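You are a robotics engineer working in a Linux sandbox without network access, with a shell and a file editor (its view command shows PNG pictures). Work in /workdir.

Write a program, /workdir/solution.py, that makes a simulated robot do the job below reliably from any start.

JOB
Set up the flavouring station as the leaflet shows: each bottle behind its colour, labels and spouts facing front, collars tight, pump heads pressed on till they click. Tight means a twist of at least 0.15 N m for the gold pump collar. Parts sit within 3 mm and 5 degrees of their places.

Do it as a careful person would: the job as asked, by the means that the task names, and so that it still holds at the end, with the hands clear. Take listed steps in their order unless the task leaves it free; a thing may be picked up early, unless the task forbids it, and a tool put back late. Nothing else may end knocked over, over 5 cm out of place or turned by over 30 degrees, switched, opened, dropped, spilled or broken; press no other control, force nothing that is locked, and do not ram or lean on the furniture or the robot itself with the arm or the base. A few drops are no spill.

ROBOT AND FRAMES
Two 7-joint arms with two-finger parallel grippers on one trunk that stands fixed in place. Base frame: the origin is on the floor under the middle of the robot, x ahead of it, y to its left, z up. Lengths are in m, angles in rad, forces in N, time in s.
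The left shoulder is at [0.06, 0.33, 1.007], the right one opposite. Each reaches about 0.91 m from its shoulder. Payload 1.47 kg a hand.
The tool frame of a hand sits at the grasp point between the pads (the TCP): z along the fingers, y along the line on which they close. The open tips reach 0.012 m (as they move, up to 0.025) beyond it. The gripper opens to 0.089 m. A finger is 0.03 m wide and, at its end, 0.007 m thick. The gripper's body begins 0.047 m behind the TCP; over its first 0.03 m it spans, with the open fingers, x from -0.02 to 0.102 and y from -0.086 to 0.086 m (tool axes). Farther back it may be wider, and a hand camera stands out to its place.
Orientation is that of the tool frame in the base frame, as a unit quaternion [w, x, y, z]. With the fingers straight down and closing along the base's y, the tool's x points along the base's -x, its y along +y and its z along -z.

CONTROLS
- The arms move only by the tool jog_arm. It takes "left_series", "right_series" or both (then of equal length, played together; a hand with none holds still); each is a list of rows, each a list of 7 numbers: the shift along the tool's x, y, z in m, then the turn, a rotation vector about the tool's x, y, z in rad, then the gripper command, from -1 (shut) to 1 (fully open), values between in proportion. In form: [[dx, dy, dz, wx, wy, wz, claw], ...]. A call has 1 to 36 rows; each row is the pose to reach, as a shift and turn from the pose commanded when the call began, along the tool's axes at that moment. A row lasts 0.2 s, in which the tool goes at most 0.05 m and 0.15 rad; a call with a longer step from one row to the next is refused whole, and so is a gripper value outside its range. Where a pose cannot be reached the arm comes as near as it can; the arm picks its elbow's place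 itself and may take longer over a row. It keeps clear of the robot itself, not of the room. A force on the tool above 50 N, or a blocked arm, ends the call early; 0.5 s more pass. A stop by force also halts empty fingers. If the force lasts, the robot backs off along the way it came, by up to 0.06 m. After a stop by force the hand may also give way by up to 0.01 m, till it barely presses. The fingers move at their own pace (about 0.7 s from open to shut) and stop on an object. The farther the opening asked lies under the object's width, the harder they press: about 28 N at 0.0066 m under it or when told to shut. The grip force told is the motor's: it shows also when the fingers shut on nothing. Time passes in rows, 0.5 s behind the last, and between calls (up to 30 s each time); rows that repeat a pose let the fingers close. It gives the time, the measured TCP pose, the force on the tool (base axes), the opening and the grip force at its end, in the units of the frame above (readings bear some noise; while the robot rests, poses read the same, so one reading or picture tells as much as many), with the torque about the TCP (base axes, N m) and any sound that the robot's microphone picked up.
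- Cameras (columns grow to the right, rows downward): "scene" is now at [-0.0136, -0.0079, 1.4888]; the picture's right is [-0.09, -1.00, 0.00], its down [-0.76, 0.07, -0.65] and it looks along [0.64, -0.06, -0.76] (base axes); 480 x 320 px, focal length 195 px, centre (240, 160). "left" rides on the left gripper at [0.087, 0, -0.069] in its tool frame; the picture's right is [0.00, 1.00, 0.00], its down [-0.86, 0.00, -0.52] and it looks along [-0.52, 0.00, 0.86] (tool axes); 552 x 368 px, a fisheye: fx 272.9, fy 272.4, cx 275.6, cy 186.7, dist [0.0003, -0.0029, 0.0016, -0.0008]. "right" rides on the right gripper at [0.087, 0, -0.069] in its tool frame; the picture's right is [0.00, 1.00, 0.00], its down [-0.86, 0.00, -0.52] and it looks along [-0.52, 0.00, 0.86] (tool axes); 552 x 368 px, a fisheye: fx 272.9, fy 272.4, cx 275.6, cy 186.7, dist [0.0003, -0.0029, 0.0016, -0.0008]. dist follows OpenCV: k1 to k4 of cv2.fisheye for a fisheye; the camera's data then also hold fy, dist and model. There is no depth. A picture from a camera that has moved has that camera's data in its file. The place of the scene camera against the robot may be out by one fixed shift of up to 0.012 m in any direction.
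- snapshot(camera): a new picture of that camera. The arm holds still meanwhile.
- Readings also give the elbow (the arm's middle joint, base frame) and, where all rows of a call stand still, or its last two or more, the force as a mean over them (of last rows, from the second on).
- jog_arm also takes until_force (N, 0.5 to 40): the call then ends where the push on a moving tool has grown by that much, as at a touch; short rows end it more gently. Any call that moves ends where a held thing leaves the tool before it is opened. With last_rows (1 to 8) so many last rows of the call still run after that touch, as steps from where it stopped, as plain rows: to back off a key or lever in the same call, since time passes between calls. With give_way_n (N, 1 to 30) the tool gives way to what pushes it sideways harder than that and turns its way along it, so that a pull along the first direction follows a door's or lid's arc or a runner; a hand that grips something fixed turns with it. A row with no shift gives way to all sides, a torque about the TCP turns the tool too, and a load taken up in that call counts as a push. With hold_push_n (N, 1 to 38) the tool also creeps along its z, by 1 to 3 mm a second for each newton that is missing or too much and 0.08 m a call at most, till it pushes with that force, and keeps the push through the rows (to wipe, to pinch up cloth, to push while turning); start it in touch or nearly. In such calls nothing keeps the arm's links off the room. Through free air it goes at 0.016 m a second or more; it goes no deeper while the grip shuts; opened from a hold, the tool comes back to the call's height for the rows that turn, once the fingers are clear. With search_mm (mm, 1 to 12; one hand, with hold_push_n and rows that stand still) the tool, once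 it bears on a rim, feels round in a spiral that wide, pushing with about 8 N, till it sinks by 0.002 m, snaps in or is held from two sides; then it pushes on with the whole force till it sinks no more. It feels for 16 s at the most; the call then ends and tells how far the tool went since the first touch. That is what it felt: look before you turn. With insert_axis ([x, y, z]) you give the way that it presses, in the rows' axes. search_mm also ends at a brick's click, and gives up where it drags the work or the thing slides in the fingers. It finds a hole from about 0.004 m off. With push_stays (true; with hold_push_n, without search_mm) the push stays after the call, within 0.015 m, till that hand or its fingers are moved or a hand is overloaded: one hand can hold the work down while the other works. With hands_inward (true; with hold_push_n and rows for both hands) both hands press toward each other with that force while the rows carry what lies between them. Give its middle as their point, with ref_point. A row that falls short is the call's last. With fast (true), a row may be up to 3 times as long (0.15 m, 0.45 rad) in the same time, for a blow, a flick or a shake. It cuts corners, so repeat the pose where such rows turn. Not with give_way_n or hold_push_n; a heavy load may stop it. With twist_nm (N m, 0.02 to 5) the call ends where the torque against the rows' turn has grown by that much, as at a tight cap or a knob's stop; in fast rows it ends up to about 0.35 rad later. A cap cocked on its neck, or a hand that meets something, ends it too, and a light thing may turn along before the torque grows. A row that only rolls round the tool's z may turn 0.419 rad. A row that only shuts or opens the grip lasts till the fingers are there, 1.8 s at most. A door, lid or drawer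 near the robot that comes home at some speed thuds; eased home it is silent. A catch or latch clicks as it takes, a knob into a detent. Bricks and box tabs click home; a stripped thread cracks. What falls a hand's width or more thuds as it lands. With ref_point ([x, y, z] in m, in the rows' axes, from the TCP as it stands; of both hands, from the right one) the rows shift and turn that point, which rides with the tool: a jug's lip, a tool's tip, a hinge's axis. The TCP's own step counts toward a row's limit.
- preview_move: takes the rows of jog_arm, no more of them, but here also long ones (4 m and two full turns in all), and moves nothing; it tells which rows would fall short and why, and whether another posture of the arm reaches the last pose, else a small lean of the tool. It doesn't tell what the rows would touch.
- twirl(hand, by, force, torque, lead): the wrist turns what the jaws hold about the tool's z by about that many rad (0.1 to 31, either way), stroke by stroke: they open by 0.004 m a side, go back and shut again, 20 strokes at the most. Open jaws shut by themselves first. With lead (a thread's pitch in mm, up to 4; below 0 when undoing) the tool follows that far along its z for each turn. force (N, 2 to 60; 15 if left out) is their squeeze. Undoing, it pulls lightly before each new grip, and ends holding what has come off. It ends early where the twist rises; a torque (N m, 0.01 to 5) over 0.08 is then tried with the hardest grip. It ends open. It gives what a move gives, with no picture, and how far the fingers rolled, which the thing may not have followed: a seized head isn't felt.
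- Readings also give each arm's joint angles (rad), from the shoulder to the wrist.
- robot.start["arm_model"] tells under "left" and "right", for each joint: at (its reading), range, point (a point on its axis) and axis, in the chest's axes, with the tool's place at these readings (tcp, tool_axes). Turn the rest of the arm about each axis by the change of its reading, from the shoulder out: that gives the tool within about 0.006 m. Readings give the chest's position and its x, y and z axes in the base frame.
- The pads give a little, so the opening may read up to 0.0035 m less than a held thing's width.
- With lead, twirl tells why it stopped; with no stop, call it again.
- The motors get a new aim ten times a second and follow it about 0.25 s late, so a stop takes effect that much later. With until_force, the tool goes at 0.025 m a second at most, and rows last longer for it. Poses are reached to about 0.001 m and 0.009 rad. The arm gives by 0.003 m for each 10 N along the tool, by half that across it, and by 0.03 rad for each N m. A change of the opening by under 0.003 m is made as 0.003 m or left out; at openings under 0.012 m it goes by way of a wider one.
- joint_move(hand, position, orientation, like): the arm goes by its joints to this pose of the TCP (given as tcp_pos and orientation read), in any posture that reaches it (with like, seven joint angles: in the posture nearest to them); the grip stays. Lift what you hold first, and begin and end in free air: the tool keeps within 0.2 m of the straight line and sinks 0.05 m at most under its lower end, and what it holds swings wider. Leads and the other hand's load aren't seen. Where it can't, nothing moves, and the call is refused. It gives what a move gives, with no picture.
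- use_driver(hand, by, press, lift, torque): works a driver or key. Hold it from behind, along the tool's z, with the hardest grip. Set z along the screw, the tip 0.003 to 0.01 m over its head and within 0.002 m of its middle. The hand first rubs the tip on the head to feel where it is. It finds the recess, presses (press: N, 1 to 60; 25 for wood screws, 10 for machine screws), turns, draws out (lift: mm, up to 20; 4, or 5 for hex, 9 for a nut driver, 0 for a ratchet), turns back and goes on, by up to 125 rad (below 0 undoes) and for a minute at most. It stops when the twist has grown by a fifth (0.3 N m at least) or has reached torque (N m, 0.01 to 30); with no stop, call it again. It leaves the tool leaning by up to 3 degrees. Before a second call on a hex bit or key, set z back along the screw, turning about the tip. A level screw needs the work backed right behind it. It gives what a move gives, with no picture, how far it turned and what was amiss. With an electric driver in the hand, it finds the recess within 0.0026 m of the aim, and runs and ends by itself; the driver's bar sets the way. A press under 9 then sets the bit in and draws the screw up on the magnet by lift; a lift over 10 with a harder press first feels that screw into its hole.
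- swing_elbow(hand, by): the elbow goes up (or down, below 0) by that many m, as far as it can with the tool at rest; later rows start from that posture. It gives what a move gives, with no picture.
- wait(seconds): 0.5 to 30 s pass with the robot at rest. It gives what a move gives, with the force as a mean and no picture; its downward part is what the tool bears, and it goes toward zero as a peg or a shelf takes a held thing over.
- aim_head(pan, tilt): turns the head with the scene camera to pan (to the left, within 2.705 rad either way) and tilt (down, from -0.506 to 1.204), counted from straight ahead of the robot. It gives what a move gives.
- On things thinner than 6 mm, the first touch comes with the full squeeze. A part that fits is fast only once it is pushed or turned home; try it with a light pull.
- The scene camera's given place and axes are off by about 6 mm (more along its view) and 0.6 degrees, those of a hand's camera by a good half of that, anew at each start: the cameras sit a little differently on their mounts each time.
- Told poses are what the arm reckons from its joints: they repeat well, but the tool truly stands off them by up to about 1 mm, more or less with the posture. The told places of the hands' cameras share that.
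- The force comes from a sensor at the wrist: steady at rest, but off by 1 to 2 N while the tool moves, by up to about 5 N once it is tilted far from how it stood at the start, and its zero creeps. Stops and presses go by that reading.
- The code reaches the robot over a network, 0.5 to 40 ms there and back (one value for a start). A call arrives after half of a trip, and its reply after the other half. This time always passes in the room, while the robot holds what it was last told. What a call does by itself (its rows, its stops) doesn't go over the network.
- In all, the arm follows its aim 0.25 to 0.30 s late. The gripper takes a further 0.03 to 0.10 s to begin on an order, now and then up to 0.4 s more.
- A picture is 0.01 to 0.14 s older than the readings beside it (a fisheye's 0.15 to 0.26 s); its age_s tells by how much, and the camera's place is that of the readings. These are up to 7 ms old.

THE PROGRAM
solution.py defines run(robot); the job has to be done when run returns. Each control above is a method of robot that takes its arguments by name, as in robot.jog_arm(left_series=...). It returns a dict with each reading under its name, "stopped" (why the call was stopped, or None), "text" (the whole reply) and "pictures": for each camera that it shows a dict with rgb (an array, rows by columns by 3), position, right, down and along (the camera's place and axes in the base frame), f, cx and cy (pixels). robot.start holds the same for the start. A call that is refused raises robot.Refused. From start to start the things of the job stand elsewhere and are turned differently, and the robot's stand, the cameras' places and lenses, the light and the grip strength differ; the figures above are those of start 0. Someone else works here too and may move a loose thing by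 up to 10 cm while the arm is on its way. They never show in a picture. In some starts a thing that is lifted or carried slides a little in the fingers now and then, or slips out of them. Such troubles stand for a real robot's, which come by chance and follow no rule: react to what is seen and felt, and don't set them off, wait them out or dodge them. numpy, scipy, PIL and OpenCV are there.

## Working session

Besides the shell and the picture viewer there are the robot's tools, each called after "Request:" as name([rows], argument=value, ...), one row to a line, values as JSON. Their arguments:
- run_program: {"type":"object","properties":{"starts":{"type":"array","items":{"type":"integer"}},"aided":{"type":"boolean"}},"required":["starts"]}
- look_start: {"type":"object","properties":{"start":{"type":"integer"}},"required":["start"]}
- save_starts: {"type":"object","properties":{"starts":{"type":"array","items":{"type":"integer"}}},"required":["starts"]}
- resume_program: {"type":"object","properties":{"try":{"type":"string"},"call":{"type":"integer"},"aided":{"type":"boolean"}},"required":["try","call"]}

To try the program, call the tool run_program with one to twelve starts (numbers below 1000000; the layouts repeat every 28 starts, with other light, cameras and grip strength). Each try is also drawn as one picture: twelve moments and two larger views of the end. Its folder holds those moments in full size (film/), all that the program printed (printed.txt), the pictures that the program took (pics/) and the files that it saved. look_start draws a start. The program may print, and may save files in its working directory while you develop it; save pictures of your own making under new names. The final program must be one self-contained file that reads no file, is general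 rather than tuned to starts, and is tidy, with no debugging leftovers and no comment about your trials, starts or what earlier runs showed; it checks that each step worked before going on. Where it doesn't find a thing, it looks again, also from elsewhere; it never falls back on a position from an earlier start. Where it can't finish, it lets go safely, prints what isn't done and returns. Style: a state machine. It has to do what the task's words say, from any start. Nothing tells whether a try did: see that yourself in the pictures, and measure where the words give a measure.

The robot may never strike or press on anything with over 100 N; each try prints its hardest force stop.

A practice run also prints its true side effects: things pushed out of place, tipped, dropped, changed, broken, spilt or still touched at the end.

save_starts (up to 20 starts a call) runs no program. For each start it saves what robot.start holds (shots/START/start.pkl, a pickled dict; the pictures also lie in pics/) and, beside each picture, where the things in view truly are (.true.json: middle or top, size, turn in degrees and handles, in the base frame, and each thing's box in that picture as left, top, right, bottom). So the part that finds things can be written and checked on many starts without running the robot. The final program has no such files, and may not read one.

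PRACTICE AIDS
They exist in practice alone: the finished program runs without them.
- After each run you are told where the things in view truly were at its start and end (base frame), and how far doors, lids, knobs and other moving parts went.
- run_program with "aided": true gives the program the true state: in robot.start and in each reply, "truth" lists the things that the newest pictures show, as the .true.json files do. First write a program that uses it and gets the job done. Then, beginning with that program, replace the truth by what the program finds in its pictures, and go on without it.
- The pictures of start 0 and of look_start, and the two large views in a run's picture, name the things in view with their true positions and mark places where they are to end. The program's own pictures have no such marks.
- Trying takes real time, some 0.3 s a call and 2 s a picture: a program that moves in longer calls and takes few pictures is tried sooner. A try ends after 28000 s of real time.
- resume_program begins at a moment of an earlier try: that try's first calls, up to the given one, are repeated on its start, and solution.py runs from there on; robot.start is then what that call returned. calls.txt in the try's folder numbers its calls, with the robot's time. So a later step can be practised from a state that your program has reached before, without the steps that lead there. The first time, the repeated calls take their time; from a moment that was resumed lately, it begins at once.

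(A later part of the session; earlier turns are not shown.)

```bash
cd /workdir && cat src/p6_job.py
```

```text
# ---------------------------------------------------------------- the job

TABLE_GUESS = 0.75
SETS = (PUMP, COLLAR, HEAD)
STEPS = [(PAN, None), (GRATE, None), *((BOTTLES[colour], colour) for colour in POCKETS),
         *((kind, colour) for kind in SETS for colour in POCKETS)]
ZONES = [(-60, 300), (-60, -300), (-190, 0), (-190, 300), (-190, -300)]
PROBES = [(0, 0), (2, 0), (-2, 0), (0, 2), (0, -2), (3, 3), (-3, -3), (3, -3), (-3, 3)]
NEAREST = 0.37       # nothing nearer to the robot than this lies on the table
SLIDE = 16 * MM      # how far a carried part may slide down in the fingers unnoticed
MOST_SETBACKS = 8
TIGHT = 0.24


@dataclass(eq=False)
class Part:
    kind: Kind
    frame: np.ndarray
    mounted: bool = False     # a collar or head that sits on its bottle but is not fast yet
    turned: float = 0.0       # how far a collar has been screwed on


def title(step):
    kind, colour = step
    return f"{kind.name} on the {colour} bottle" if kind in SETS else kind.name


class Station:
    """The state machine. Each state is a method that gives the next state."""

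    def __init__(self, robot):
        self.robot = robot
        self.arms = [Arm(robot, name) for name in ("left", "right")]
        self.stand = None        # the stand's pose, as last seen
        self.layout = None       # and as first seen
        self.loose = []          # parts that have been seen waiting
        self.done = []           # steps that are finished
        self.part = None         # the part being worked on
        self.in_hand = None      # its pose in the tool frame while it is held
        self.grip = None         # the tool's pose at the part as it takes it
        self.put = None          # and as it puts it in its place
        self.stroke = None       # the angle by which the hand turns a collar at a time
        self.target = None       # the pose in which the part is to be let go
        self.setbacks = 0

    def run(self):
        state = self.find_stand
        while state:
            try:
                state = state()
            except (Trouble, self.robot.Refused) as trouble:
                print(f"{state.__name__}: {trouble}")
                self.setbacks += 1
                state = self.recover if self.setbacks <= MOST_SETBACKS else self.give_up

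    # -- what is where

    @property
    def step(self):
        return next((step for step in STEPS if step not in self.done), None)

    def seat(self, step, fast=True):
        """A part's place; a collar or head that is not fast yet sits higher."""
        kind, colour = step
        sunk = {COLLAR: THREAD_LENGTH, HEAD: HEAD_TRAVEL}.get(kind, 0) * fast
        return self.stand @ pose((kind.seat[0] * MM, POCKETS.get(colour, 0) * MM, kind.seat[1] * MM - sunk))

    def scene(self, *but):
        """The solids that are known, with their poses, but for the parts, steps and shapes given."""
        things = [(STAND, STAND, self.stand)]
        things += [(step, HOLLOW_PAN if step[0] is PAN else step[0].solids, self.seat(step)) for step in self.done]
        things += [(part, part.kind.solids, self.held if part is self.part and self.holding else part.frame)
                   for part in self.loose]
        return [(solids, frame) for thing, solids, frame in things if thing not in but]

    @property
    def holding(self):
        return self.in_hand is not None

    @property
    def held(self):
        return self.arm.tool @ self.in_hand

    def missing(self, kind):
        """How many parts of a kind are still needed but not known."""
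        return sum(step[0] is kind and step not in self.done for step in STEPS) - sum(p.kind is kind for p in self.loose)

    def height(self):
        """How far the held part is above its place."""
        return self.held[2, 3] - self.target[2, 3]

    # -- getting about

    def travel(self, goal):
        """Takes the working hand, and what it holds, over everything to a pose."""
        arm = self.arm
        body = [(finger_shape(round(arm.opening, 3)) + HAND_BODY, np.eye(4))]
        if self.holding:
            body.append((self.part.kind.solids, self.in_hand @ pose(-SLIDE * UP)))
            obstacles, floor = cloud(self.scene(self.part)), 0.02
        else:
            obstacles, floor = cloud(self.scene()), 0.16 if (PUMP, "blue") not in self.done else 0.06
        arm.glide(*route(arm.aim, goal, cloud(body), obstacles, self.stand[2, 3] + floor))

    def take_arm(self, arm):
        if arm is not self.arm:
            self.park()
        self.arm = arm

    def park(self):
        if distance(self.arm.aim, self.arm.home) > 0.01:
            self.travel(self.arm.home)

    # -- looking

    def recognise(self, view, kind, frame, radius, others):
        """Settles a waiting part near a pose; gives how sure that is, and the pose."""
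        turns = np.arange(-4, 4.1, 1 if kind.corner else 4) * DEG if kind.yaws else [0]
        middle = np.multiply(kind.pinch, MM) * UP
        if kind is GRATE:
            frame = sweep(view, kind.afar, frame, radius, 2 * MM, turns, others)[1]
            frame = sweep(view, kind.solids, frame, 8 * MM, MM, turns, others)[1]
            spread = (3, 3, 5, 3, 8, 3)
            frame = fit(view, kind.solids, frame, spread, others, middle=middle)[1]
            return max((fit(view, kind.solids, frame @ pose((0, bars * 8 * MM, 0)), spread, others, (2, 2, 2), middle)
                        for bars in range(-2, 3)), key=by_first)
        frame = sweep(view, kind.solids, frame, radius, 2 * MM, turns, others)[1]
        return fit(view, kind.solids, frame, (3, 3, 0.5, 0.1, 0.1, 4 if kind.yaws else 0.01), others, middle=middle)

    def spot(self, view, kind, centre):
        """Notes the parts of a kind that a picture shows round a point."""
        centre = np.r_[centre[:2], self.stand[2, 3] + kind.rests * MM]
        yaws = ((-15, 15) if kind is GRATE else (0,)) if kind.yaws else ()
        taken = [self.seat(step) for step in self.done if step[0] is kind]
        found = [self.recognise(view, kind, frame, 4 * MM, [])
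                 for frame in search(view, kind.afar or kind.solids, centre, 0.21, yaws, 7 if kind in SETS else 4)
                 if frame[0, 3] > NEAREST and all(distance(frame, seat) > 0.045 for seat in taken)]
        for share, frame in sorted(found, key=by_first, reverse=True):
            known = [part.frame for part in self.loose if part.kind is kind]
            if share > 0.6 and self.missing(kind) and all(distance(frame, other) > 0.022 for other in known):
                self.loose.append(Part(kind, frame))

    def look_at(self, centre, away=0.34, shift=(0, 0, 0)):
        """A picture of a point from above, or from as far toward a shifted place as the arm allows."""
        tool = self.arm.facing(centre, away)
        tools = [shifted(tool, np.multiply(shift, share * MM)) for share in (1, 0.7, 0.4)]
        self.travel(next((other for other in tools if self.arm.slack(other) > 10 * MM), tool))
        self.arm.fingers(FULL_OPENING)
        return self.arm.view()

    def survey(self, centre, kinds):
        """Looks round a point for the missing parts of some kinds, from two places if need be."""
        self.take_arm(self.arms[0 if centre[1] > 0 else 1])
        for shift in ((-kinds[0].slant, 0, 0), (-40, -110 * self.arm.side, 0)):
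            if any(map(self.missing, kinds)):
                view = self.look_at(centre, shift=shift)
                for kind in filter(self.missing, kinds):
                    self.spot(view, kind, centre)

    def zone(self, place):
        return carry(self.layout, np.r_[place, 0] * MM)

    def search_stand(self, view, centre):
        found = [fit(view, STAND, frame, (8, 8, 0.5 if self.layout is not None else 15, 0.1, 0.1, 4), reaches=(8, 5, 3, 2))
                 for frame in search(view, STAND, centre, 0.2, (0,), 3)]
        return max(found, key=by_first, default=(0, None))

    def see_stand(self, view):
        """How sure it is that the stand is about where it was, and its pose in a picture."""
        return fit(view, STAND, self.stand, (2, 2, 0.5, 0.02, 0.02, 1), self.scene(STAND))

    def note_stand(self, frame):
        self.stand = pose(np.r_[frame[:2, 3], self.stand[2, 3]], turn(z=heading(frame)))

    def check_stand(self):
        """Looks at the stand from the front, and searches for it if it has been moved."""
        view = self.look_at(carry(self.stand, (-0.02, 0, 0.02)), 0.3)
        share, frame = self.see_stand(view)
        if share < 0.6:
            share, frame = self.search_stand(view, self.stand[:3, 3])
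        if share > 0.7 and distance(frame, self.stand) > 2 * MM:
            self.note_stand(frame)

    def see_target(self, view):
        """Finds the part's place on the thing that takes it, which has some play of its own."""
        kind, colour = self.step
        self.target = self.seat(self.step, fast=False)
        if kind in (GRATE, COLLAR, HEAD):
            host = (PAN, None) if kind is GRATE else (PUMP, colour)
            spread, middle = ((1, 1, 0.3, 0.1, 0.1, 0.4), (0, 0, 0)) if kind is GRATE else ((1, 1, 0.3, 0.1, 0.1, 0.01), (0, 0, 0.13))
            share, frame = fit(view, host[0].solids, self.seat(host), spread, self.scene(host), middle=middle)
            if share > 0.5:
                self.target = pose(np.r_[frame[:2, 3], self.target[2, 3]], turn(z=heading(frame)))

    # -- states

    def find_stand(self):
        for arm in self.arms:
            arm.go(shifted(arm.aim, max(1.1 - arm.aim[2, 3], 0) * UP))
            arm.hop(arm.home, arm.chain.posture(arm.home))
        for x, y, side in ((0.68, 0, 0), (0.68, 0, 1), (0.62, 0.25, 0), (0.62, -0.25, 1)):
            self.arm = arm = self.arms[side]
            centre = np.array([x, y, TABLE_GUESS])
            arm.glide(arm.facing(centre, 0.38))
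            share, frame = self.search_stand(arm.view(), centre)
            if share > 0.6:
                self.stand = pose(frame[:3, 3], turn(z=heading(frame)))
                return self.calibrate
            arm.glide(arm.home)
        raise Trouble("the stand is nowhere to be seen")

    def calibrate(self):
        """Finds how the cameras sit on the hands, from the fingers and from the stand seen from several sides."""
        shots = []
        for arm in sorted(self.arms, key=lambda arm: arm is not self.arm):
            self.take_arm(arm)
            pictures = []
            for aside in (-32, 0, 32):
                arm.glide(arm.facing(carry(self.stand, (-0.02, 0, 0.02)), 0.3, aside * DEG))
                pictures.append(arm.snapshot())
            arm.mount_error = np.eye(4)
            arm.mount_error = fit_fingers([arm.view(picture).with_fingers() for picture in pictures], arm.mount)
            shots += [(self.arms.index(arm), arm.view(picture)) for picture in pictures]
        sights = []
        for number, (side, view) in enumerate(shots):
            def seen(x, side=side, view=view):
                return inverse(view.camera @ screw(x[6 * side:6 * side + 6]))

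            def stand(x, seen=seen, slot=16 + 3 * number):
                return seen(x) @ shifted(self.stand @ screw([*x[12:15], 0, 0, x[15]]), x[slot:slot + 3])
            sights += [(view, STAND, stand, []),
                       (view.with_fingers(), finger_shape(view.opening), lambda x, seen=seen, view=view: seen(x) @ view.tool, [])]
        spread = ([3 * MM] * 3 + [0.35 * DEG] * 3) * 2 + [10 * MM] * 3 + [2 * DEG] + [0.5 * MM] * 3 * len(shots)
        x, shares = refine(sights, spread, (10, 7, 5, 3, 2, 2))
        if min(shares[::2]) < 0.55:
            raise Trouble("the pictures of the stand do not agree")
        for side, arm in enumerate(self.arms):
            arm.mount_error = arm.mount_error @ screw(x[6 * side:6 * side + 6])
        self.layout = self.stand = self.stand @ screw([*x[12:15], 0, 0, x[15]])
        for kinds in sorted((list(BOTTLES.values()), [PUMP]), key=lambda kinds: -kinds[0].zone[1] * self.arm.side):
            self.survey(self.zone(kinds[0].zone), kinds)
        return self.choose

    def choose(self):
        """Picks the part for the next step of the leaflet, looking round for it if need be."""
        self.part = None
        if self.step is None:
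            return self.finish
        kind = self.step[0]
        for zone in [kind.zone, *ZONES, None]:
            parts = [part for part in self.loose if part.kind is kind]
            if parts:
                self.part = max(parts, key=lambda part: (part.mounted, part.frame[1, 3]))
                return self.push if self.part.mounted and kind is HEAD else self.locate
            if zone:
                self.survey(self.zone(zone), [kind])
        print(f"no {kind.name} is to be seen")
        return self.give_up

    def locate(self):
        """Chooses a grip and has a close look at the part from a little way off."""
        part, kind = self.part, self.part.kind
        if not kind.yaws:
            part.frame = pose(part.frame[:3, 3])
        if part.mounted:
            own = [step for step in self.done if step[1] == self.step[1]]
            arm, self.grip, self.stroke = choose_stroke(self.arms, self.seat(self.step), cloud(self.scene(part, *own)))
        else:
            arm, self.grip, self.put = choose_grip(self.arms, kind, part.frame, self.seat(self.step), cloud(self.scene(part)))
        self.take_arm(arm)
        self.travel(lookout(arm, kind, part.frame, ahead(part.frame @ self.grip)))
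        arm.fingers(FULL_OPENING if kind is PAN else kind.opening * MM)
        share, frame = self.recognise(arm.view(), kind, part.frame, (4 if kind is PAN else 10) * MM, self.scene(part))
        if share > 0.55:
            part.frame = frame
        elif share < 0.35 or not part.mounted:
            part.mounted = False
            raise Trouble(f"the {kind.name} is not where it was")
        return self.close_in

    def close_in(self):
        """Goes to just above the part and makes sure that it is still there."""
        arm, part, kind = self.arm, self.part, self.part.kind
        if kind is PAN:
            arm.fingers(kind.opening * MM)
        top = cloud([(kind.solids, part.frame)])[:, 2].max() - pinch_point(kind, part.frame)[2]
        arm.glide(shifted(part.frame @ self.grip, (top + (32 if part.mounted else 12) * MM) * UP))
        view, others = arm.view(), self.scene(part)
        if in_sight(view, kind.solids, part.frame, others):
            share, frame = fit(view, kind.solids, part.frame, (2, 2, 0.5, 0.1, 0.1, 1 if kind.yaws else 0.01), others,
                               (6, 4, 3, 2), np.multiply(kind.pinch, MM) * UP)
            if share < max(kind.sure - 0.1 * self.setbacks, 0.35) and not part.mounted:
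                raise Trouble(f"the {kind.name} has been moved")
            if share > 0.65 and kind is not GRATE:
                part.frame = frame
        return self.grasp

    def grasp(self):
        arm, part, kind = self.arm, self.part, self.part.kind
        tool = part.frame @ self.grip
        arm.go(shifted(tool, (arm.aim[2, 3] - tool[2, 3] - 4 * MM) * UP), within=MM)
        if arm.lower(arm.aim[2, 3] - tool[2, 3], 6, 4 * MM) and arm.tool[2, 3] > tool[2, 3] + 3 * MM:
            raise Trouble(f"the fingers met something on the way to the {kind.name}")
        if part.mounted:
            return self.tighten
        arm.fingers(SHUT)
        self.check_hold()
        between_pads = carry(inverse(arm.tool), pinch_point(kind, part.frame)) * (1, 0, 1)
        self.in_hand = pose(between_pads, self.put[:3, :3].T) @ pose(np.multiply(kind.pinch, -MM))
        lift = np.multiply(kind.lift, MM)
        arm.go(shifted(arm.aim, 8 * MM * UP), shifted(arm.aim, lift), pace=0.015)
        self.check_hold()
        return self.bring

    def check_hold(self):
        kind = self.part.kind
        if not max(kind.width - 4.5, 1) < self.arm.opening / MM < kind.width + 3:
            raise Trouble(f"the fingers do not hold the {kind.name}")

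    def over_seat(self, back, up):
        seat = self.seat(self.step, fast=False)
        return shifted(seat, self.stand[:3, :3] @ (-back * MM, 0, up * MM)) @ inverse(self.in_hand)

    def bring(self):
        """Carries the part to the stand and looks at its place."""
        arm, kind = self.arm, self.part.kind
        self.travel(self.over_seat(kind.approach[0], kind.mouth + (20 if kind.corner else 24)))
        self.check_hold()
        view = arm.view()
        share, frame = self.see_stand(view)
        if share < 0.35 and not self.setbacks:
            raise Trouble("the stand is not where it was")
        if share > 0.65 and kind in BOTTLES.values():
            self.note_stand(frame)
        for back in kind.approach[1:]:
            arm.glide(self.over_seat(back, kind.mouth + 14))
            view = arm.view()
        self.see_target(view)
        return self.tuck if kind.corner else self.insert

    def hover(self, place):
        """Takes the held part to a pose near by, keeping to the higher of the two levels."""
        arm = self.arm
        goal = place @ inverse(self.in_hand)
        rise = goal[2, 3] - arm.aim[2, 3]
        arm.go(shifted(arm.aim, rise * UP) if rise > 0 else shifted(goal, -rise * UP), goal, pace=0.02, within=0.8 * MM)
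        self.check_hold()

    def dip(self, forward, aside):
        """Dips a near corner of a flat part into its recess, some mm off the two walls, feels for these,
        and lays the part level along them. Tells whether it went in."""
        arm, kind = self.arm, self.part.kind
        side = np.sign(ahead(arm.aim)[1]) or 1
        corner = np.array([-kind.corner[0], side * kind.corner[1], 0]) * MM

        def place(forward, aside, depth, pitch, roll):
            shift = np.array([forward, -side * aside, kind.mouth - depth]) * MM
            return self.target @ pose(shift) @ pivot(corner, turn(y=-pitch * DEG) @ turn(x=-side * roll * DEG))

        def jams(*stage):
            return arm.feel([place(*stage) @ inverse(self.in_hand)], 7, MM) or arm.rest()[2] > idle[2] + 2
        self.hover(place(forward, aside, -14, 10, 2.2))
        idle = arm.rest()
        way = not jams(forward, aside, 3.5, 10, 2.2) and arm.nudge(side * self.target[:3, 1], 2 * aside + 2)
        if not way:
            return False
        aside -= way - 0.7
        way = not jams(forward, aside, 3.5, 10, 0) and arm.nudge(-self.target[:3, 0], 2 * forward + 2)
        if not way or jams(forward - way, aside, 3.5, 0, 0):
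            return False
        arm.feel([place(forward - way + 0.7, aside + 0.5, depth, 0, 0) @ inverse(self.in_hand)
                  for depth in (4, kind.mouth + 3)], 4, MM)
        return self.height() < kind.home * MM

    def tuck(self):
        if self.dip(3.5, 5) or self.dip(5.5, 9):
            return self.release
        raise Trouble(f"the {self.part.kind.name} does not go into its place")

    def takes_stem(self):
        """Presses lightly on the head; tells whether it sinks onto the pump's stem."""
        before = self.height()
        self.arm.lower(19 * MM, 26, MM)
        return self.arm.clicked or before - self.height() > 1.8 * MM

    def insert(self):
        """Lowers the part into its place; where it catches, lifts it a little and tries round about."""
        arm, kind = self.arm, self.part.kind
        clear = (kind.mouth + 24) * MM
        for x, y in PROBES:
            self.hover(shifted(self.target, (x * MM, y * MM, clear)))
            if self.height() < 35 * MM or not arm.lower(self.height() - 22 * MM, 3.5, 3 * MM):
                arm.lower(self.height() + 6 * MM, 3.5, 1.5 * MM)
            self.check_hold()
            clear = self.height() + 6 * MM
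            if self.height() < kind.home * MM and (kind is not HEAD or self.takes_stem()):
                self.part.mounted = kind in (COLLAR, HEAD)
                self.part.frame = self.target
                return {COLLAR: self.regrip, HEAD: self.press}.get(kind, self.release)
        raise Trouble(f"the {kind.name} catches {self.height() / MM:.0f} mm above its place")

    def regrip(self):
        """Lets the collar settle on the neck, to take it anew in the grip that suits turning."""
        self.let_go()
        return self.locate

    def twist(self, axis):
        """The torque on the hand about the upright through a point."""
        return (self.arm.torque + np.cross(self.arm.tool[:3, 3] - axis, self.arm.force))[2]

    def tighten(self):
        """Screws the collar down stroke by stroke, the last turns slowly, till it is tight."""
        arm, collar = self.arm, self.part
        axis, most = collar.frame[:3, 3], collar.turned + 1.5 * THREAD_ANGLE

        def turned(tool, angle):
            """A tool pose screwed along the thread; below zero is on."""
            return shifted(pivot(axis, turn(z=angle)) @ tool, THREAD_LENGTH * angle / THREAD_ANGLE * UP)

        def sweep_to(tool, angle, pace):
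            return [turned(tool, part) for part in np.linspace(0, angle, int(abs(angle) / pace) + 2)[1:]]
        while collar.turned < most:
            sunk = THREAD_LENGTH * min(collar.turned / THREAD_ANGLE, 1)
            collar.frame = pose(np.r_[axis[:2], self.seat(self.step, fast=False)[2, 3] - sunk])
            start = collar.frame @ self.grip
            back = heading(start @ inverse(arm.aim))
            if back > 5 * DEG:
                arm.fingers(COLLAR.opening * MM)
                arm.play(sweep_to(arm.aim, back, 7 * DEG))
            arm.go(start, within=MM)
            arm.fingers(SHUT)
            self.check_hold()
            idle = self.twist(axis)
            pace = (6 if collar.turned + self.stroke < 0.93 * THREAD_ANGLE else 2) * DEG
            stop = arm.play(sweep_to(shifted(start, -0.8 * MM * UP), -self.stroke, pace), twist_nm=0.2)
            angle = heading(start @ inverse(arm.tool))
            if stop and collar.turned + angle < 0.8 * THREAD_ANGLE:
                arm.play(sweep_to(arm.aim, angle, 6 * DEG), twist_nm=0.5)
                raise Trouble("the collar binds before it is down")
            collar.turned += angle
            for _ in range(8 if stop else 0):
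                if self.twist(axis) - idle > TIGHT:
                    return self.release
                arm.play([turned(arm.aim, -1 * DEG)] * 3)
        raise Trouble("the collar does not get tight")

    def press(self):
        """Presses the head on with the fingers that hold it."""
        arm = self.arm
        for _ in range(3):
            if not arm.clicked:
                arm.lower(8 * MM, 30, MM)
        clicked = arm.clicked
        arm.ease()
        if clicked:
            return self.release
        self.let_go()
        return self.push

    def push(self):
        """Presses on the top of a head with shut fingers, till it clicks or is found to be down."""
        arm = self.arm
        top = pose(self.target[:2, 3].tolist() + [self.seat(self.step)[2, 3] + HEAD_HEIGHT], (self.target @ self.put)[:3, :3])
        down = top @ pose((14.5 * MM, 0, 2.1 * MM - finger_tip(SHUT)))
        self.travel(shifted(down, 35 * MM * UP))
        arm.fingers(SHUT)
        arm.go(shifted(down, 22 * MM * UP), within=MM)
        if not arm.lower(28 * MM, 3.5, 1.5 * MM):
            self.part.mounted = False
            raise Trouble("the head is not on the pump")
        for _ in range(6):
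            if not arm.clicked and arm.force[2] < 45:
                arm.lower(10 * MM, 30, MM)
        home = arm.clicked or arm.tool[2, 3] < down[2, 3] + 2 * MM
        arm.ease()
        arm.go(shifted(arm.aim, 30 * MM * UP))
        if not home:
            raise Trouble("the head does not click")
        return self.tick_off

    def let_go(self):
        arm, kind = self.arm, self.part.kind
        arm.fingers(max(kind.opening * MM, arm.asked))
        self.in_hand = None
        arm.play(arm.path([shifted(arm.aim, 50 * MM * UP)], 0.02))

    def release(self):
        self.part.frame = self.seat(self.step)
        self.let_go()
        return self.tick_off if self.part.mounted else self.verify

    def verify(self):
        """Looks whether the part is in its place; in doubt, from other sides too."""
        arm, kind, seat = self.arm, self.part.kind, self.seat(self.step)
        others, direction = self.scene(self.part), ahead(arm.aim)
        for aside in (0, 1, -1):
            if kind.corner:
                view = self.look_at(seat[:3, 3] - (0.09, 0, 0), 0.24, (0, 60 * aside, 0))
                share, frame = fit(view, kind.solids, seat, (2, 2, 2, 0.5, 2, 1), others, (3, 2, 2))
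            else:
                self.travel(lookout(arm, kind, seat, turn(z=20 * aside * DEG) @ direction))
                share, frame = self.recognise(arm.view(), kind, seat, 3 * MM, others)
            if share > 0.45 and distance(frame, seat) < 7 * MM and lean(frame) < 5 * DEG:
                return self.tick_off
        raise Trouble(f"the {kind.name} does not sit in its place")

    def tick_off(self):
        self.loose.remove(self.part)
        self.done.append(self.step)
        self.setbacks = 0
        for arm in self.arms:
            arm.handicap = 0
        return self.choose

    def free_hand(self):
        """Puts back what is held, or notes where it was lost, and gets the fingers clear."""
        arm, part = self.arm, self.part
        if self.holding and not part.mounted:
            arm.rest()
            if arm.opening < MM:
                part.frame = self.held
            else:
                tool, lift = part.frame @ self.grip, np.multiply(part.kind.lift, MM)
                arm.play(arm.path([shifted(arm.aim, (arm.tool[2, 3] - arm.aim[2, 3] + 15 * MM) * UP)], 0.01))
                self.travel(shifted(tool, lift + SLIDE * UP))
                arm.feel([shifted(tool, way) for way in (lift, 8 * MM * UP, -6 * MM * UP)], 3.5, 2 * MM)
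        if part:
            self.let_go()

    def recover(self):
        """Takes up the step afresh, with a new look at the stand and for the part."""
        if self.layout is None:
            return self.find_stand
        part = self.part
        self.arm.handicap += 10 * (self.setbacks > 2)
        self.free_hand()
        self.part = None
        self.check_stand()
        if part in self.loose and not part.mounted:
            self.loose.remove(part)
            self.survey(np.r_[part.frame[:2, 3], self.stand[2, 3]], [part.kind])
        return self.choose

    def give_up(self):
        for step in STEPS:
            if step not in self.done:
                print(f"not done: {title(step)}")
        try:
            self.free_hand()
            if self.layout is not None:
                self.park()
        except (Trouble, self.robot.Refused) as trouble:
            print(f"the hand is not clear: {trouble}")
        return None

    def finish(self):
        self.park()
        return None


def run(robot):
    Station(robot).run()
```

```bash
cd /workdir && cat hooks.py && cat dev.py && cat mock.py && cat build.sh mk.sh lg.sh; cat /tmp/ed1.py; ls runs | tail -15
```

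```text
# ======== development hooks (not part of the final program)
import pickle as _pk, time as _tm, traceback as _tb
np.set_printoptions(precision=1, suppress=True, linewidth=220)
_LOG = open('log.txt', 'w'); _PICS = []; _ST = {'state': '', 'truth': [], 'clock': 0, 'n': 0}
_print = print
def _log(*a): _print(*a, file=_LOG, flush=True)
def print(*a): _print('%.0f' % _ST['clock'], *a); _log('!!', *a)
class _Proxy:
    def __init__(s, r): s._r = r; s.start = r.start; s.Refused = r.Refused
    def __getattr__(s, k):
        def call(**kw):
            r = getattr(s._r, k)(**kw); _ST['n'] += 1; _ST['clock'] = r.get('clock', _ST['clock'])
            if k == 'snapshot':
                _ST['truth'] = r.get('truth') or []; S = _ST['S']; arm = S.arms[kw['camera'] == 'right']
                p = dict(r['pictures'][kw['camera']]); p.update(tag=_ST['state'], cam=kw['camera'], truth=r.get('truth'), tcp=arm.tool[:3, 3], R=arm.tool[:3, :3], opening=arm.opening,
                    told=arm.mount_told, mount=arm.mount, stand=S.stand, in_hand=S.in_hand, done=[STEPS.index(d) for d in S.done], loose=[(q.kind.name, q.frame) for q in S.loose], part=S.part and (S.part.kind.name, S.part.frame))
                p['rgb'] = cv2.imencode('.png', p['rgb'])[1]; _PICS.append(p); _log('  #%d pic %d' % (_ST['n'], len(_PICS) - 1))
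            else:
                h = kw.get('hand') or ('left' if 'left_series' in kw else 'right')
                _log('  #%d %.1f %s %s n=%d %s' % (_ST['n'], _ST['clock'], k[:4], h[0], len(kw.get(h + '_series', [])), {a: b for a, b in kw.items() if a in ('until_force', 'twist_nm', 'hold_push_n', 'search_mm')} or ''),
                     np.array(r[h + '_tcp_pos']) * 1e3, 'F', np.array(r[h + '_wrist_force']), 'T %.2f %.2f %.2f' % tuple(r[h + '_ft_torque']), 'op %.1f' % (r[h + '_opening'] * 1e3), 'J', np.array(r[h + '_joint angles']), (r['stopped'] or '')[:14] if 'changed by as much' in (r['stopped'] or '') else (r['stopped'] or '')[:250], r.get('heard') or '', *['%s=%s' % (a, str(b)[:200]) for a, b in r.items() if not a.startswith(('left_', 'right_', 'chest', 'head pan')) and a not in ('clock', 'stopped', 'text', 'pictures', 'truth', 'heard')])
            return r
        return call
_NAMES = {'drip pan': 'drip pan', 'grate': 'grate', 'orange bottle': 'caramel', 'green bottle': 'mint', 'red bottle': 'cherry', 'blue bottle': 'blueberry', 'pump': 'tube', 'collar': 'collar', 'head': 'head', 'stand': 'syrup stand'}
def _cmp(name, solids, F):
    P = carry(F, np.vstack([s.points for s in solids])); L = np.vstack([s.points for s in solids]); c = carry(F, (L.min(0) + L.max(0)) / 2)
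    T = [t for t in _ST['truth'] if _NAMES[name] in t['name']]
    if not T: return '-'
    t = min(T, key=lambda t: np.linalg.norm(c - t['centre']))
    return '%s dyaw %.1f tilt %.1f/%s' % ((c - t['centre']) * 1e3, (heading(F) / DEG - t['yaw'] - 90 + 180) % 360 - 180, lean(F) / DEG, t['tilt'])
def _wrap(name):
    f = getattr(Station, name)
    def g(s, *a, **kw):
        old = _ST['state']; _ST['state'] = name; t = _tm.process_time()
        if not a: _log(name.upper(), s.step and (s.step[0].name, s.step[1]))
        try: r = f(s, *a, **kw)
        finally: _ST['state'] = old
        if name in ('calibrate', 'check_stand', 'note_stand'): _log('  stand', _cmp('stand', STAND, s.stand), *([np.r_[unscrew(q.mount_error)[:3] * 1e3, unscrew(q.mount_error)[3:] / DEG] for q in s.arms] if name == 'calibrate' else []))
        if name == 'survey': _log('  known', [(q.kind.name[:6], (q.frame[:2, 3] * 1e3).round().tolist()) for q in s.loose if q.kind in a[1]])
        if name == 'dip': _log('  dip', r, 'height %.1f' % (s.height() * 1e3))
        if name == 'takes_stem': _log('  takes', r, 'height %.1f' % (s.height() * 1e3))
        if name == 'see_stand' and s.holding: _log('  carried', _cmp(s.part.kind.name, s.part.kind.solids, s.held))
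        if name == 'see_target': _log('  target', (s.target - s.seat(s.step))[:3, 3] * 1e3, _cmp('pump', PUMP.solids, shifted(s.seat((PUMP, s.step[1])), (s.target - s.seat(s.step))[:3, 3])) if s.step[0] in (COLLAR, HEAD) else '')
        if name == 'locate': _log('  part', s.part.kind.name, _cmp(s.part.kind.name, s.part.kind.solids, s.part.frame), s.arm.name, 'tilt %.0f yaw %.0f' % (np.arccos(-s.grip[2, 2]) / DEG, np.arctan2(*ahead(s.grip)[1::-1]) / DEG))
        if name == 'close_in': _log('  seen', _cmp(s.part.kind.name, s.part.kind.solids, s.part.frame))
        if name == 'grasp' and s.holding: s.arm.snapshot(); _log('  lifted', _cmp(s.part.kind.name, s.part.kind.solids, s.held))
        if name == 'tighten': _log('  turned %.0f' % (s.part.turned / DEG))
        if name in ('insert', 'tuck'): _log('  height %.1f' % (s.height() * 1e3))
        if name == 'verify': _log('  placed', s.step[0].name, _cmp(s.step[0].name, s.step[0].solids, s.seat(s.step)))
        if _tm.process_time() - t > 3: _log('  cpu', name, round(_tm.process_time() - t, 1))
        return r
    g.__name__ = name; setattr(Station, name, g)
for _n in 'find_stand calibrate choose locate close_in grasp bring tuck regrip insert tighten press release finish see_stand note_stand check_stand survey dip takes_stem push see_target verify recover give_up'.split():
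    if hasattr(Station, _n): _wrap(_n)
_fit = fit
def fit(view, solids, *a, **k):
    r = _fit(view, solids, *a, **k)
    if _ST['state'] in ('see_stand', 'see_target', 'locate', 'close_in', 'verify'): _log('  share %.2f' % r[0])
    return r
def run(robot):
    S = _ST['S'] = Station(_Proxy(robot))
    try: S.run()
    except Exception: _log(_tb.format_exc()); _print(_tb.format_exc()[-600:])
    finally: [_pk.dump(_PICS[i:i + 60], open('pics%d.pkl' % (i // 60), 'wb')) for i in range(0, len(_PICS), 60)]; _print('done', len(S.done), 'of', len(STEPS), 'clock', _ST['clock'])
from tools import *
import sol as S
from sol import *
np.set_printoptions(precision=2,suppress=True,linewidth=200)
def campose(p): return pose(p['position'],Rotation.from_matrix(np.array([p[k] for k in('right','down','along')]).T).as_matrix())
def told(P,h):
    L=[inverse(pose(p['tcp'],p['R']))@campose(p) for p in P if p['cam']==h]
    return L[0]@screw(np.mean([unscrew(inverse(L[0])@l) for l in L],0))
def view(p,T,M=None): return View(p,T,T if M is None else M,p['opening'])
def tpose(t):
    return pose([*t['centre'][:2],t['foot_top_z'][0]],turn(z=(t['yaw']+90)*DEG))
def find_t(P,name):
    out={}
    for p in P:
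        for t in p['truth'] or []:
            if name in t['name']: out[tuple(t['centre'])]=t
    return list(out.values())
def draw(v,items,f=3,roi=None,gamma=0.8,reach=2):
    im=up(np.ascontiguousarray(v.rgb[:,:,::-1]),f); im=(255*(im/255.)**gamma).astype(np.uint8)
    allp=[]
    for solids,frame,others in items:
        o=Outline(v,solids,frame,others); off,c=o.measure(v,reach); allp.append(o.pixels)
        for q,n,d,cc in zip(o.pixels,o.normals,off,c):
            a=((q+.5)*f-.5); col=(0,255,0) if cc>.5 and abs(d)<.5 else (0,255,255) if cc>.5 and abs(d)<1 else (0,0,255)
            cv2.circle(im,tuple((a*16).astype(int)),16,col,-1,cv2.LINE_AA,4)
    if roi=='auto':
        q=np.vstack(allp)
        if len(q):
            a=np.maximum(q.min(0)-15,0).astype(int); b=(q.max(0)+15).astype(int); im=im[a[1]*f:b[1]*f,a[0]*f:b[0]*f]
    elif roi: im=im[roi[1]*f:roi[3]*f,roi[0]*f:roi[2]*f]
    return im
from scipy.spatial import cKDTree
def bundle(sights,makers,dims,dsig,groups,reaches=(5,4,3,2,2,2)):
    """sights: (view,makerkey,arg,[group keys],place(*xs),others(*xs)); makers[key](dims,arg)->solids; groups: key->sigma array"""
    dims=dict(dims); names=list(dsig); idx={}; n=len(names)
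    for k,s in groups.items(): idx[k]=np.arange(n,n+len(s)); n+=len(s)
    sig=np.r_[[dsig[k] for k in names],np.concatenate([np.array(s,float) for s in groups.values()])]
    x=np.zeros(n); d0=dict(dims)
    for reach in reaches:
        cur={**d0,**{k:d0[k]+x[i]*sig[i] for i,k in enumerate(names)}}
        cache={}; rows=[]
        for v,mk,arg,gs,place,others in sights:
            if (mk,arg) not in cache:
                base=makers[mk](cur,arg); pert=[]
                P0=np.vstack([s.points for s in base]); T0=0
                for k in names:
                    sh=makers[mk]({**cur,k:cur[k]+0.1},arg); D=[]
                    for a,b in zip(base,sh):
                        dd=np.zeros_like(a.points)
                        if True:
                            _,j=cKDTree(np.c_[b.points,0.01*np.abs(b.marks[1])]).query(np.c_[a.points,0.01*np.abs(a.marks[1])])
                            dd=b.points[j]-a.points; dd-=(dd*b.marks[1][j]).sum(1)[:,None]*b.marks[1][j]; dd[np.linalg.norm(dd,axis=1)>0.0003]=0
                        D.append(dd/0.1)
                    pert.append(np.vstack(D))
                cache[mk,arg]=base,cKDTree(P0),pert
            base,tree,pert=cache[mk,arg]
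            xs=lambda x:[x[idx[g]]*sig[idx[g]] for g in gs]
            F=place(*xs(x)); o=Outline(v,base,F,others(*xs(x)))
            if len(o.points)<5: continue
            off,c=o.measure(v,reach); j=tree.query(o.points)[1]
            f=lambda F,P:((v.pixels(carry(F,P))-o.pixels)*o.normals).sum(1)
            cols=[];J=[]
            for i,k in enumerate(names): cols.append(i); J.append(f(F,o.points+pert[i][j]*0.01)/0.01*sig[i])
            for g in gs:
                for i in idx[g]:
                    y=x.copy(); y[i]+=0.01; cols.append(i); J.append(f(place(*xs(y)),o.points)/0.01)
            rows.append((np.array(cols),np.array(J).T,-off,c*min(1,40/len(c))/.09,mk))
        x0=x.copy()
        for scale in (reach,reach/2,reach/4,reach/4):
            H=np.eye(n); g=np.zeros(n); st={}
            for cols,J,r,w,mk in rows:
                e=r+J@(x-x0)[cols]; ww=w/(1+(e/scale)**2)**2
                H[np.ix_(cols,cols)]+=J.T@(ww[:,None]*J); g[cols]+=J.T@(ww*(J@x0[cols]-r)); st.setdefault(mk,[]).append(np.abs(e[w>0]))
            x=np.linalg.solve(H,g)
    sd=np.sqrt(np.diag(np.linalg.inv(H)))*sig
    print({k:'%.2f±%.2f'%(d0[k]+x[i]*sig[i],sd[i]) for i,k in enumerate(names)})
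    print({k:(round(np.median(np.concatenate(e)),2),round((np.concatenate(e)<1).mean(),2)) for k,e in st.items()})
    return {**d0,**{k:d0[k]+x[i]*sig[i] for i,k in enumerate(names)}},{k:x[i]*sig[i] for k,i in idx.items()}
def loadrun(name):
    import glob
    P=sum((pickle.load(open(f,'rb')) for f in sorted(glob.glob(f'runs/{name}/pics*.pkl'))),[])
    for p in P: p['rgb']=cv2.imdecode(p['rgb'],1)
    return P
def pview(p): return View(p,p['told'],p['mount'],round(p['opening'],4))
KINDS={k.name:k for k in [PAN,GRATE,PUMP,COLLAR,HEAD,*BOTTLES.values()]}
def show(name,idx,out='v/a.png',n=2,f=1.5):
    P=loadrun(name); cv2.imwrite(out,grid([up(bgr(P[i]),f) for i in idx],n))
# kinematic dry run: no pictures, truth stands in for vision
from dev import *
import sys,time
class Robot:
    class Refused(Exception): pass
    def __init__(s,st):
        s.start=pickle.load(open('shots/%d/start.pkl'%st,'rb')); s.r={k:v for k,v in s.start.items()}; s.r['stopped']=None
        s.ch={h:Chain(s.start['arm_model'][h],s.start['chest position']) for h in('left','right')}
        s.q={h:np.array(s.start[h+'_joint angles']) for h in s.ch}; s.cmd={h:s.ch[h].forward(s.q[h])[0] for h in s.ch}
        s.n=s.hops=0; s.warn=[]; s.S=None; s.elb=0
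    def out(s,h):
        T=s.ch[h].forward(s.q[h])[0]; x,y,z,w=Rotation.from_matrix(T[:3,:3]).as_quat(); s.n+=1
        s.r.update({h+'_tcp_pos':T[:3,3],h+'_orientation':[w,x,y,z],h+'_joint angles':s.q[h]})
        q=s.q[h]; s.elb=max(s.elb,(1 if h=='left' else -1)*np.sin(q[0])*np.sin(q[1])*.293)
        if np.abs(q[:6:2]).max()>2 and s.S.layout is not None or abs(q[6])>2.97: s.w('limit %s'%q)
        return dict(s.r)
    def w(s,t): s.warn.append('%s %s %s'%(s.S.step and title(s.S.step),s.S.state,t))
    def joint_move(s,hand,position,orientation,like):
        w,x,y,z=orientation; G=pose(position,Rotation.from_quat([x,y,z,w]).as_matrix()); c=s.ch[hand]; like=np.array(like)
        if distance(c.forward(like)[0],G)>.002: s.w('unreach %s'%G[:3,3])
        if like[3]<.42 or like[3]>2.92: s.w('J4 %s %s'%(G[:3,3],like))
        A=c.forward(s.q[hand])[0]; F=[c.forward(s.q[hand]+t*(like-s.q[hand]))[0] for t in(.25,.5,.75)]
        dev=max(distance(a,b) for a,b in zip(F,between(A,G,(.25,.5,.75))))
        if dev>.012 and s.S.layout is not None: s.w('dev %.0f %s %s'%(dev*1e3,s.q[hand],like))
        s.q[hand]=like; s.cmd[hand]=G; s.hops+=1; s.r['stopped']=None; return s.out(hand)
    def jog_arm(s,**k):
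        h='left' if 'left_series' in k else 'right'; c=s.ch[h]; C=s.cmd[h]; q0=s.q[h]; prev=np.eye(4); s.r['stopped']=None; s.r['heard']=''
        for row in k[h+'_series']:
            d=unscrew(inverse(prev)@screw(np.array(row[:6]))); prev=screw(np.array(row[:6]))
            if np.linalg.norm(d[:3])>.05 or np.linalg.norm(d[3:])>.15: s.w('long row')
            G=C@prev; q=s.q[h]
            for _ in range(8):
                T,J=c.forward(q); e=np.r_[G[:3,3]-T[:3,3],unscrew(G@inverse(T))[3:]]
                q=q+J.T@np.linalg.solve(J@J.T+1e-5*np.eye(6),e)
            if np.abs(q-s.q[h]).max()>.35: s.w('race %.2f %s'%(np.abs(q-s.q[h]).max(),q))
            s.q[h]=q
        s.cmd[h]=G; op=(row[6]+1)/2*FULL_OPENING; S=s.S
        s.r[h+'_opening']=op if op>0 else S.part.kind.width*MM
        s.r[h+'_ft_torque']=[0,0,0]
        if S.state=='press' and len(S.done)!=15 or S.state=='push' and k.get('until_force')==30: s.r['heard']='snap'
        if S.state=='push' and k.get('until_force')==3.5: s.r['stopped']='touch'
        if 'twist_nm' in k and S.part.turned>1000*DEG: s.r['stopped']='twist'; s.r[h+'_ft_torque']=[0,0,.3]
        return s.out(h)
class M(Station):
    def run(s):
        state=s.find_stand
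        while state: s.state=state.__name__; state=state()
    def search_stand(s,v,c): return 1,s.true_stand
    def calibrate(s):
        for arm in s.arms:
            s.take_arm(arm)
            for a in (-32,0,32): arm.glide(arm.facing(carry(s.stand,(-.02,0,.02)),.3,a*DEG))
        s.layout=s.stand
        for kinds in ([PUMP],list(BOTTLES.values())): s.survey(s.zone(kinds[0].zone),kinds)
        return s.choose
    def spot(s,v,kind,c): s.loose+=[p for p in s.all if p.kind is kind]
    def recognise(s,v,k,f,r,o): return 1,f
    def takes_stem(s): Station.takes_stem(s); return True
    tl=[]
    def grasp(s):
        s.tl=s.tl+[s.arm.name[0]+'%.0f'%(tilt_of(s.grip)/DEG)+('/%.0f'%(s.stroke/DEG) if s.part.mounted else '')]
        return Station.grasp(s)
_h=Chain.way
def way(c,a,g):
    p=_h(c,a,g)
    if p is None: r.w('noway %s'%g[:3,3])
    elif len(p)>9: r.w('fallback %d %s %s'%(len(p),a,p[-1]))
    return p
Chain.way=way
S.fit=lambda v,so,f,*a,**k:(1,f)
S.in_sight=lambda *a:True
Arm.nudge=lambda s,d,most:(s.play([shifted(s.aim,d*(most/2)*MM)]),most/2)[1]
Arm.view=lambda s,p=None:None
for st in map(int,sys.argv[1:]):
    T=truth(st); g=lambda n:sorted([t for t in T if n in t['name']],key=lambda t:-t['centre'][1])
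    loose=[Part(PAN,tpose(g('drip pan')[0])),Part(GRATE,tpose(g('grate')[0]))]
    for c,n in zip(POCKETS,('caramel','mint','cherry','blueberry')): loose.append(Part(BOTTLES[c],tpose(g(n)[0])))
    loose+=[Part(PUMP,tpose(t)) for t in g('tube')]+[Part(COLLAR,tpose(t)) for t in g('collar')]+[Part(HEAD,shifted(tpose(t),(-.0455,0,0))) for t in g('collar')]
    for q in loose:
        if abs(heading(q.frame))>2: q.frame=q.frame@pose(axes=turn(z=np.pi))
    tg=g('grate')[0]['tilt']
    if tg>3: loose[1].frame=loose[1].frame@pose((0,0,.007))@pose(axes=turn(y=-tg*DEG*(1 if st%4 else -1)))
    if st%2: loose[0].frame=shifted(loose[0].frame,(.03,0,0))
    r=Robot(st); m=r.S=M(r); m.all=loose; m.true_stand=tpose(g('syrup stand')[0]); t0=time.time()
    try: m.run()
    except Trouble as e: r.w('TROUBLE %s'%e)
    print(st,m.true_stand[:2,3],'gt',tg,'done',len(m.done),'calls',r.n,'hops',r.hops,'elbow out %.2f'%r.elb,' '.join(m.tl)); [print('   '+w,flush=True) for w in r.warn[:4]]
#!/bin/sh
cd /workdir && cat src/p[0-9]*.py > ${1:-sol.py}
#!/bin/sh
cd /workdir && ./build.sh && cat sol.py hooks.py > solution.py && python3 -c "import solution"
#!/bin/sh
# lg.sh run from-pattern nlines
sed -E "s/(left|right) joints allow[^]]*\]//; s/stopped in row [0-9]+ \((left|right) hand\)=.*//; s/ +/ /g; s/'//g" runs/$1/log.txt | awk -v p="$2" -v k="${4:-1}" '$0~p{c++} c>=k' | head -${3:-40} | cut -c1-${W:-200}
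import re
def sub(path, old, new):
    s=open(path).read(); assert s.count(old)==1, (path, old, s.count(old)); open(path,'w').write(s.replace(old,new))
def between(path, a, b, new):
    s=open(path).read(); i=s.index(a); j=s.index(b,i) if b else len(s); open(path,'w').write(s[:i]+new+s[j:])
016_start53
016_start54
016_start7
017_start12
017_start32
017_start43
017_start56
017_start57
017_start59
017_start61
017_start63
017_start66
017_start69
017_start72
017_start82
```

```bash
cd /workdir && cat an5.py; for r in 013 014 015 016 017; do echo == $r; python3 an5.py $r 2>&1 | cut -c1-220 | head -24; done
```

```text
import re,sys,glob,numpy as np
np.set_printoptions(precision=1,suppress=True,linewidth=200)
def vec(l): return np.array(re.search(r'\[([^\]]*)\]',l).group(1).split(),float)
for f in sum((sorted(glob.glob('runs/%s*/log.txt'%a)) for a in sys.argv[1:]),[]):
    out=[]; clock=0; t0=0
    for l in open(f):
        m=re.match(r"([A-Z_]+) \('([a-z ]+)', '?(\w+)",l)
        if m: st=m.group(1); kind=m.group(2).split()[-1]+'/'+m.group(3)[0]; continue
        m=re.match(r"\s+#\d+ ([\d.]+) j",l)
        if m: clock=float(m.group(1))
        w=l.split()[0] if l.split() else ''
        if w=='lifted': t0=clock
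        if w in('lifted','carried') and '[' in l:
            v=vec(l); m=re.search(r'dyaw (\S+) tilt (\S+)/(\S+)',l); dt=float(m.group(2))-float(m.group(3))
            if kind.startswith('head') and np.abs(v).max()>30: continue
            if np.abs(v).max()>3 or abs(dt)>2.5: out.append('%.0f(+%.0f) %s %s %s dt%.0f'%(clock,clock-t0,kind,w[0],v,dt))
        if 'left the tool' in l and '#' in l: out.append('%.0f(+%.0f) %s LOST %s'%(clock,clock-t0,kind,vec(l[l.index('n='):].split('}')[-1])))
    if out: print(f[5:16],' | '.join(out))
== 013
== 014
== 015
015_start12 509(+116) bottle/r LOST [705.3 374.6 915.6]
015_start29 259(+0) grate/N l [-2.7 -0.7  2.1] dt3
015_start7/ 119(+0) pan/N l [-0.8  5.9  1.3] dt0
== 016
016_start12 203(+2) grate/N LOST [ 560.9 -142.6  832.2] | 1066(+5) grate/N c [ 4.4 -2.1 -0.3] dt-22 | 1073(+12) grate/N c [ 4.7 -2.3 -0.7] dt-22
016_start32 125(+0) pan/N l [ 0.9 -6.9 -0.1] dt1 | 130(+5) pan/N c [ 0.7 -6.5  1. ] dt-1 | 294(+0) pan/N l [-0.2  1.3 -3.3] dt-1 | 298(+4) pan/N c [ 0.   1.7 -3.1] dt-1 | 377(+0) pan/N l [-0.   2.4 -3.9] dt0 | 380(+4) pa
016_start33 763(+0) grate/N l [ 3.4 -2.1  0.9] dt0 | 768(+5) grate/N c [ 3.5 -1.7  0.6] dt0
016_start44 201(+0) grate/N l [-6.1 -0.7 -1.1] dt-1 | 210(+9) grate/N c [-5.5 -0.6  3.5] dt-1
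016_start47 201(+0) pan/N l [0.6 1.7 3.1] dt-1
016_start48 197(+3) pan/N c [-0.  -2.5 -3.4] dt0 | 282(+0) pan/N l [-1.1 -0.6 -3.6] dt1 | 285(+3) pan/N c [-1.2  0.1 -3.4] dt0 | 373(+0) pan/N l [-0.6  3.9 -3.7] dt1 | 376(+3) pan/N c [ 0.1  3.5 -3.8] dt0 | 452(+0) pan/N
016_start7/ 286(+0) pan/N l [-0.7 -4.4 -5.6] dt0 | 288(+3) pan/N c [ 0.1 -4.2 -5.1] dt0 | 379(+0) pan/N l [ 0.6 -0.6 -5.5] dt-1 | 382(+3) pan/N c [ 1.2 -1.1 -5.5] dt-1
== 017
017_start32 1780(+4) head/g LOST [498.3  88.5 979.9]
017_start43 1235(+5) collar/b c [ 0.8 -0.7 -4.3] dt-1
017_start57 134(+0) pan/N l [ 0.   1.6 -4.6] dt0 | 140(+6) pan/N c [-0.1  1.2 -4.6] dt0 | 272(+138) pan/N LOST [ 503.9 -263.5  811.8] | 495(+10) bottle/o c [0.7 0.8 3.7] dt-2 | 588(+0) bottle/o l [-4.3 -0.5 -3.3] dt-11 |
017_start59 365(+8) bottle/r c [-1.1 -0.8  3.2] dt-2
017_start61 173(+0) grate/N l [-3.7 -1.4  3.1] dt-8 | 178(+5) grate/N c [-4.1 -1.8  2.9] dt-9
017_start69 1651(+6) head/b LOST [576.1  35.8 944.7]
017_start72 474(+0) bottle/g l [-3.2 -0.3  0.7] dt0 | 592(+0) bottle/b l [-1.8 -0.4 15.4] dt0 | 600(+8) bottle/b c [-1.5  0.6 15.3] dt0
017_start82 163(+8) grate/N c [ 0.3 -0.5  1.3] dt-3
```

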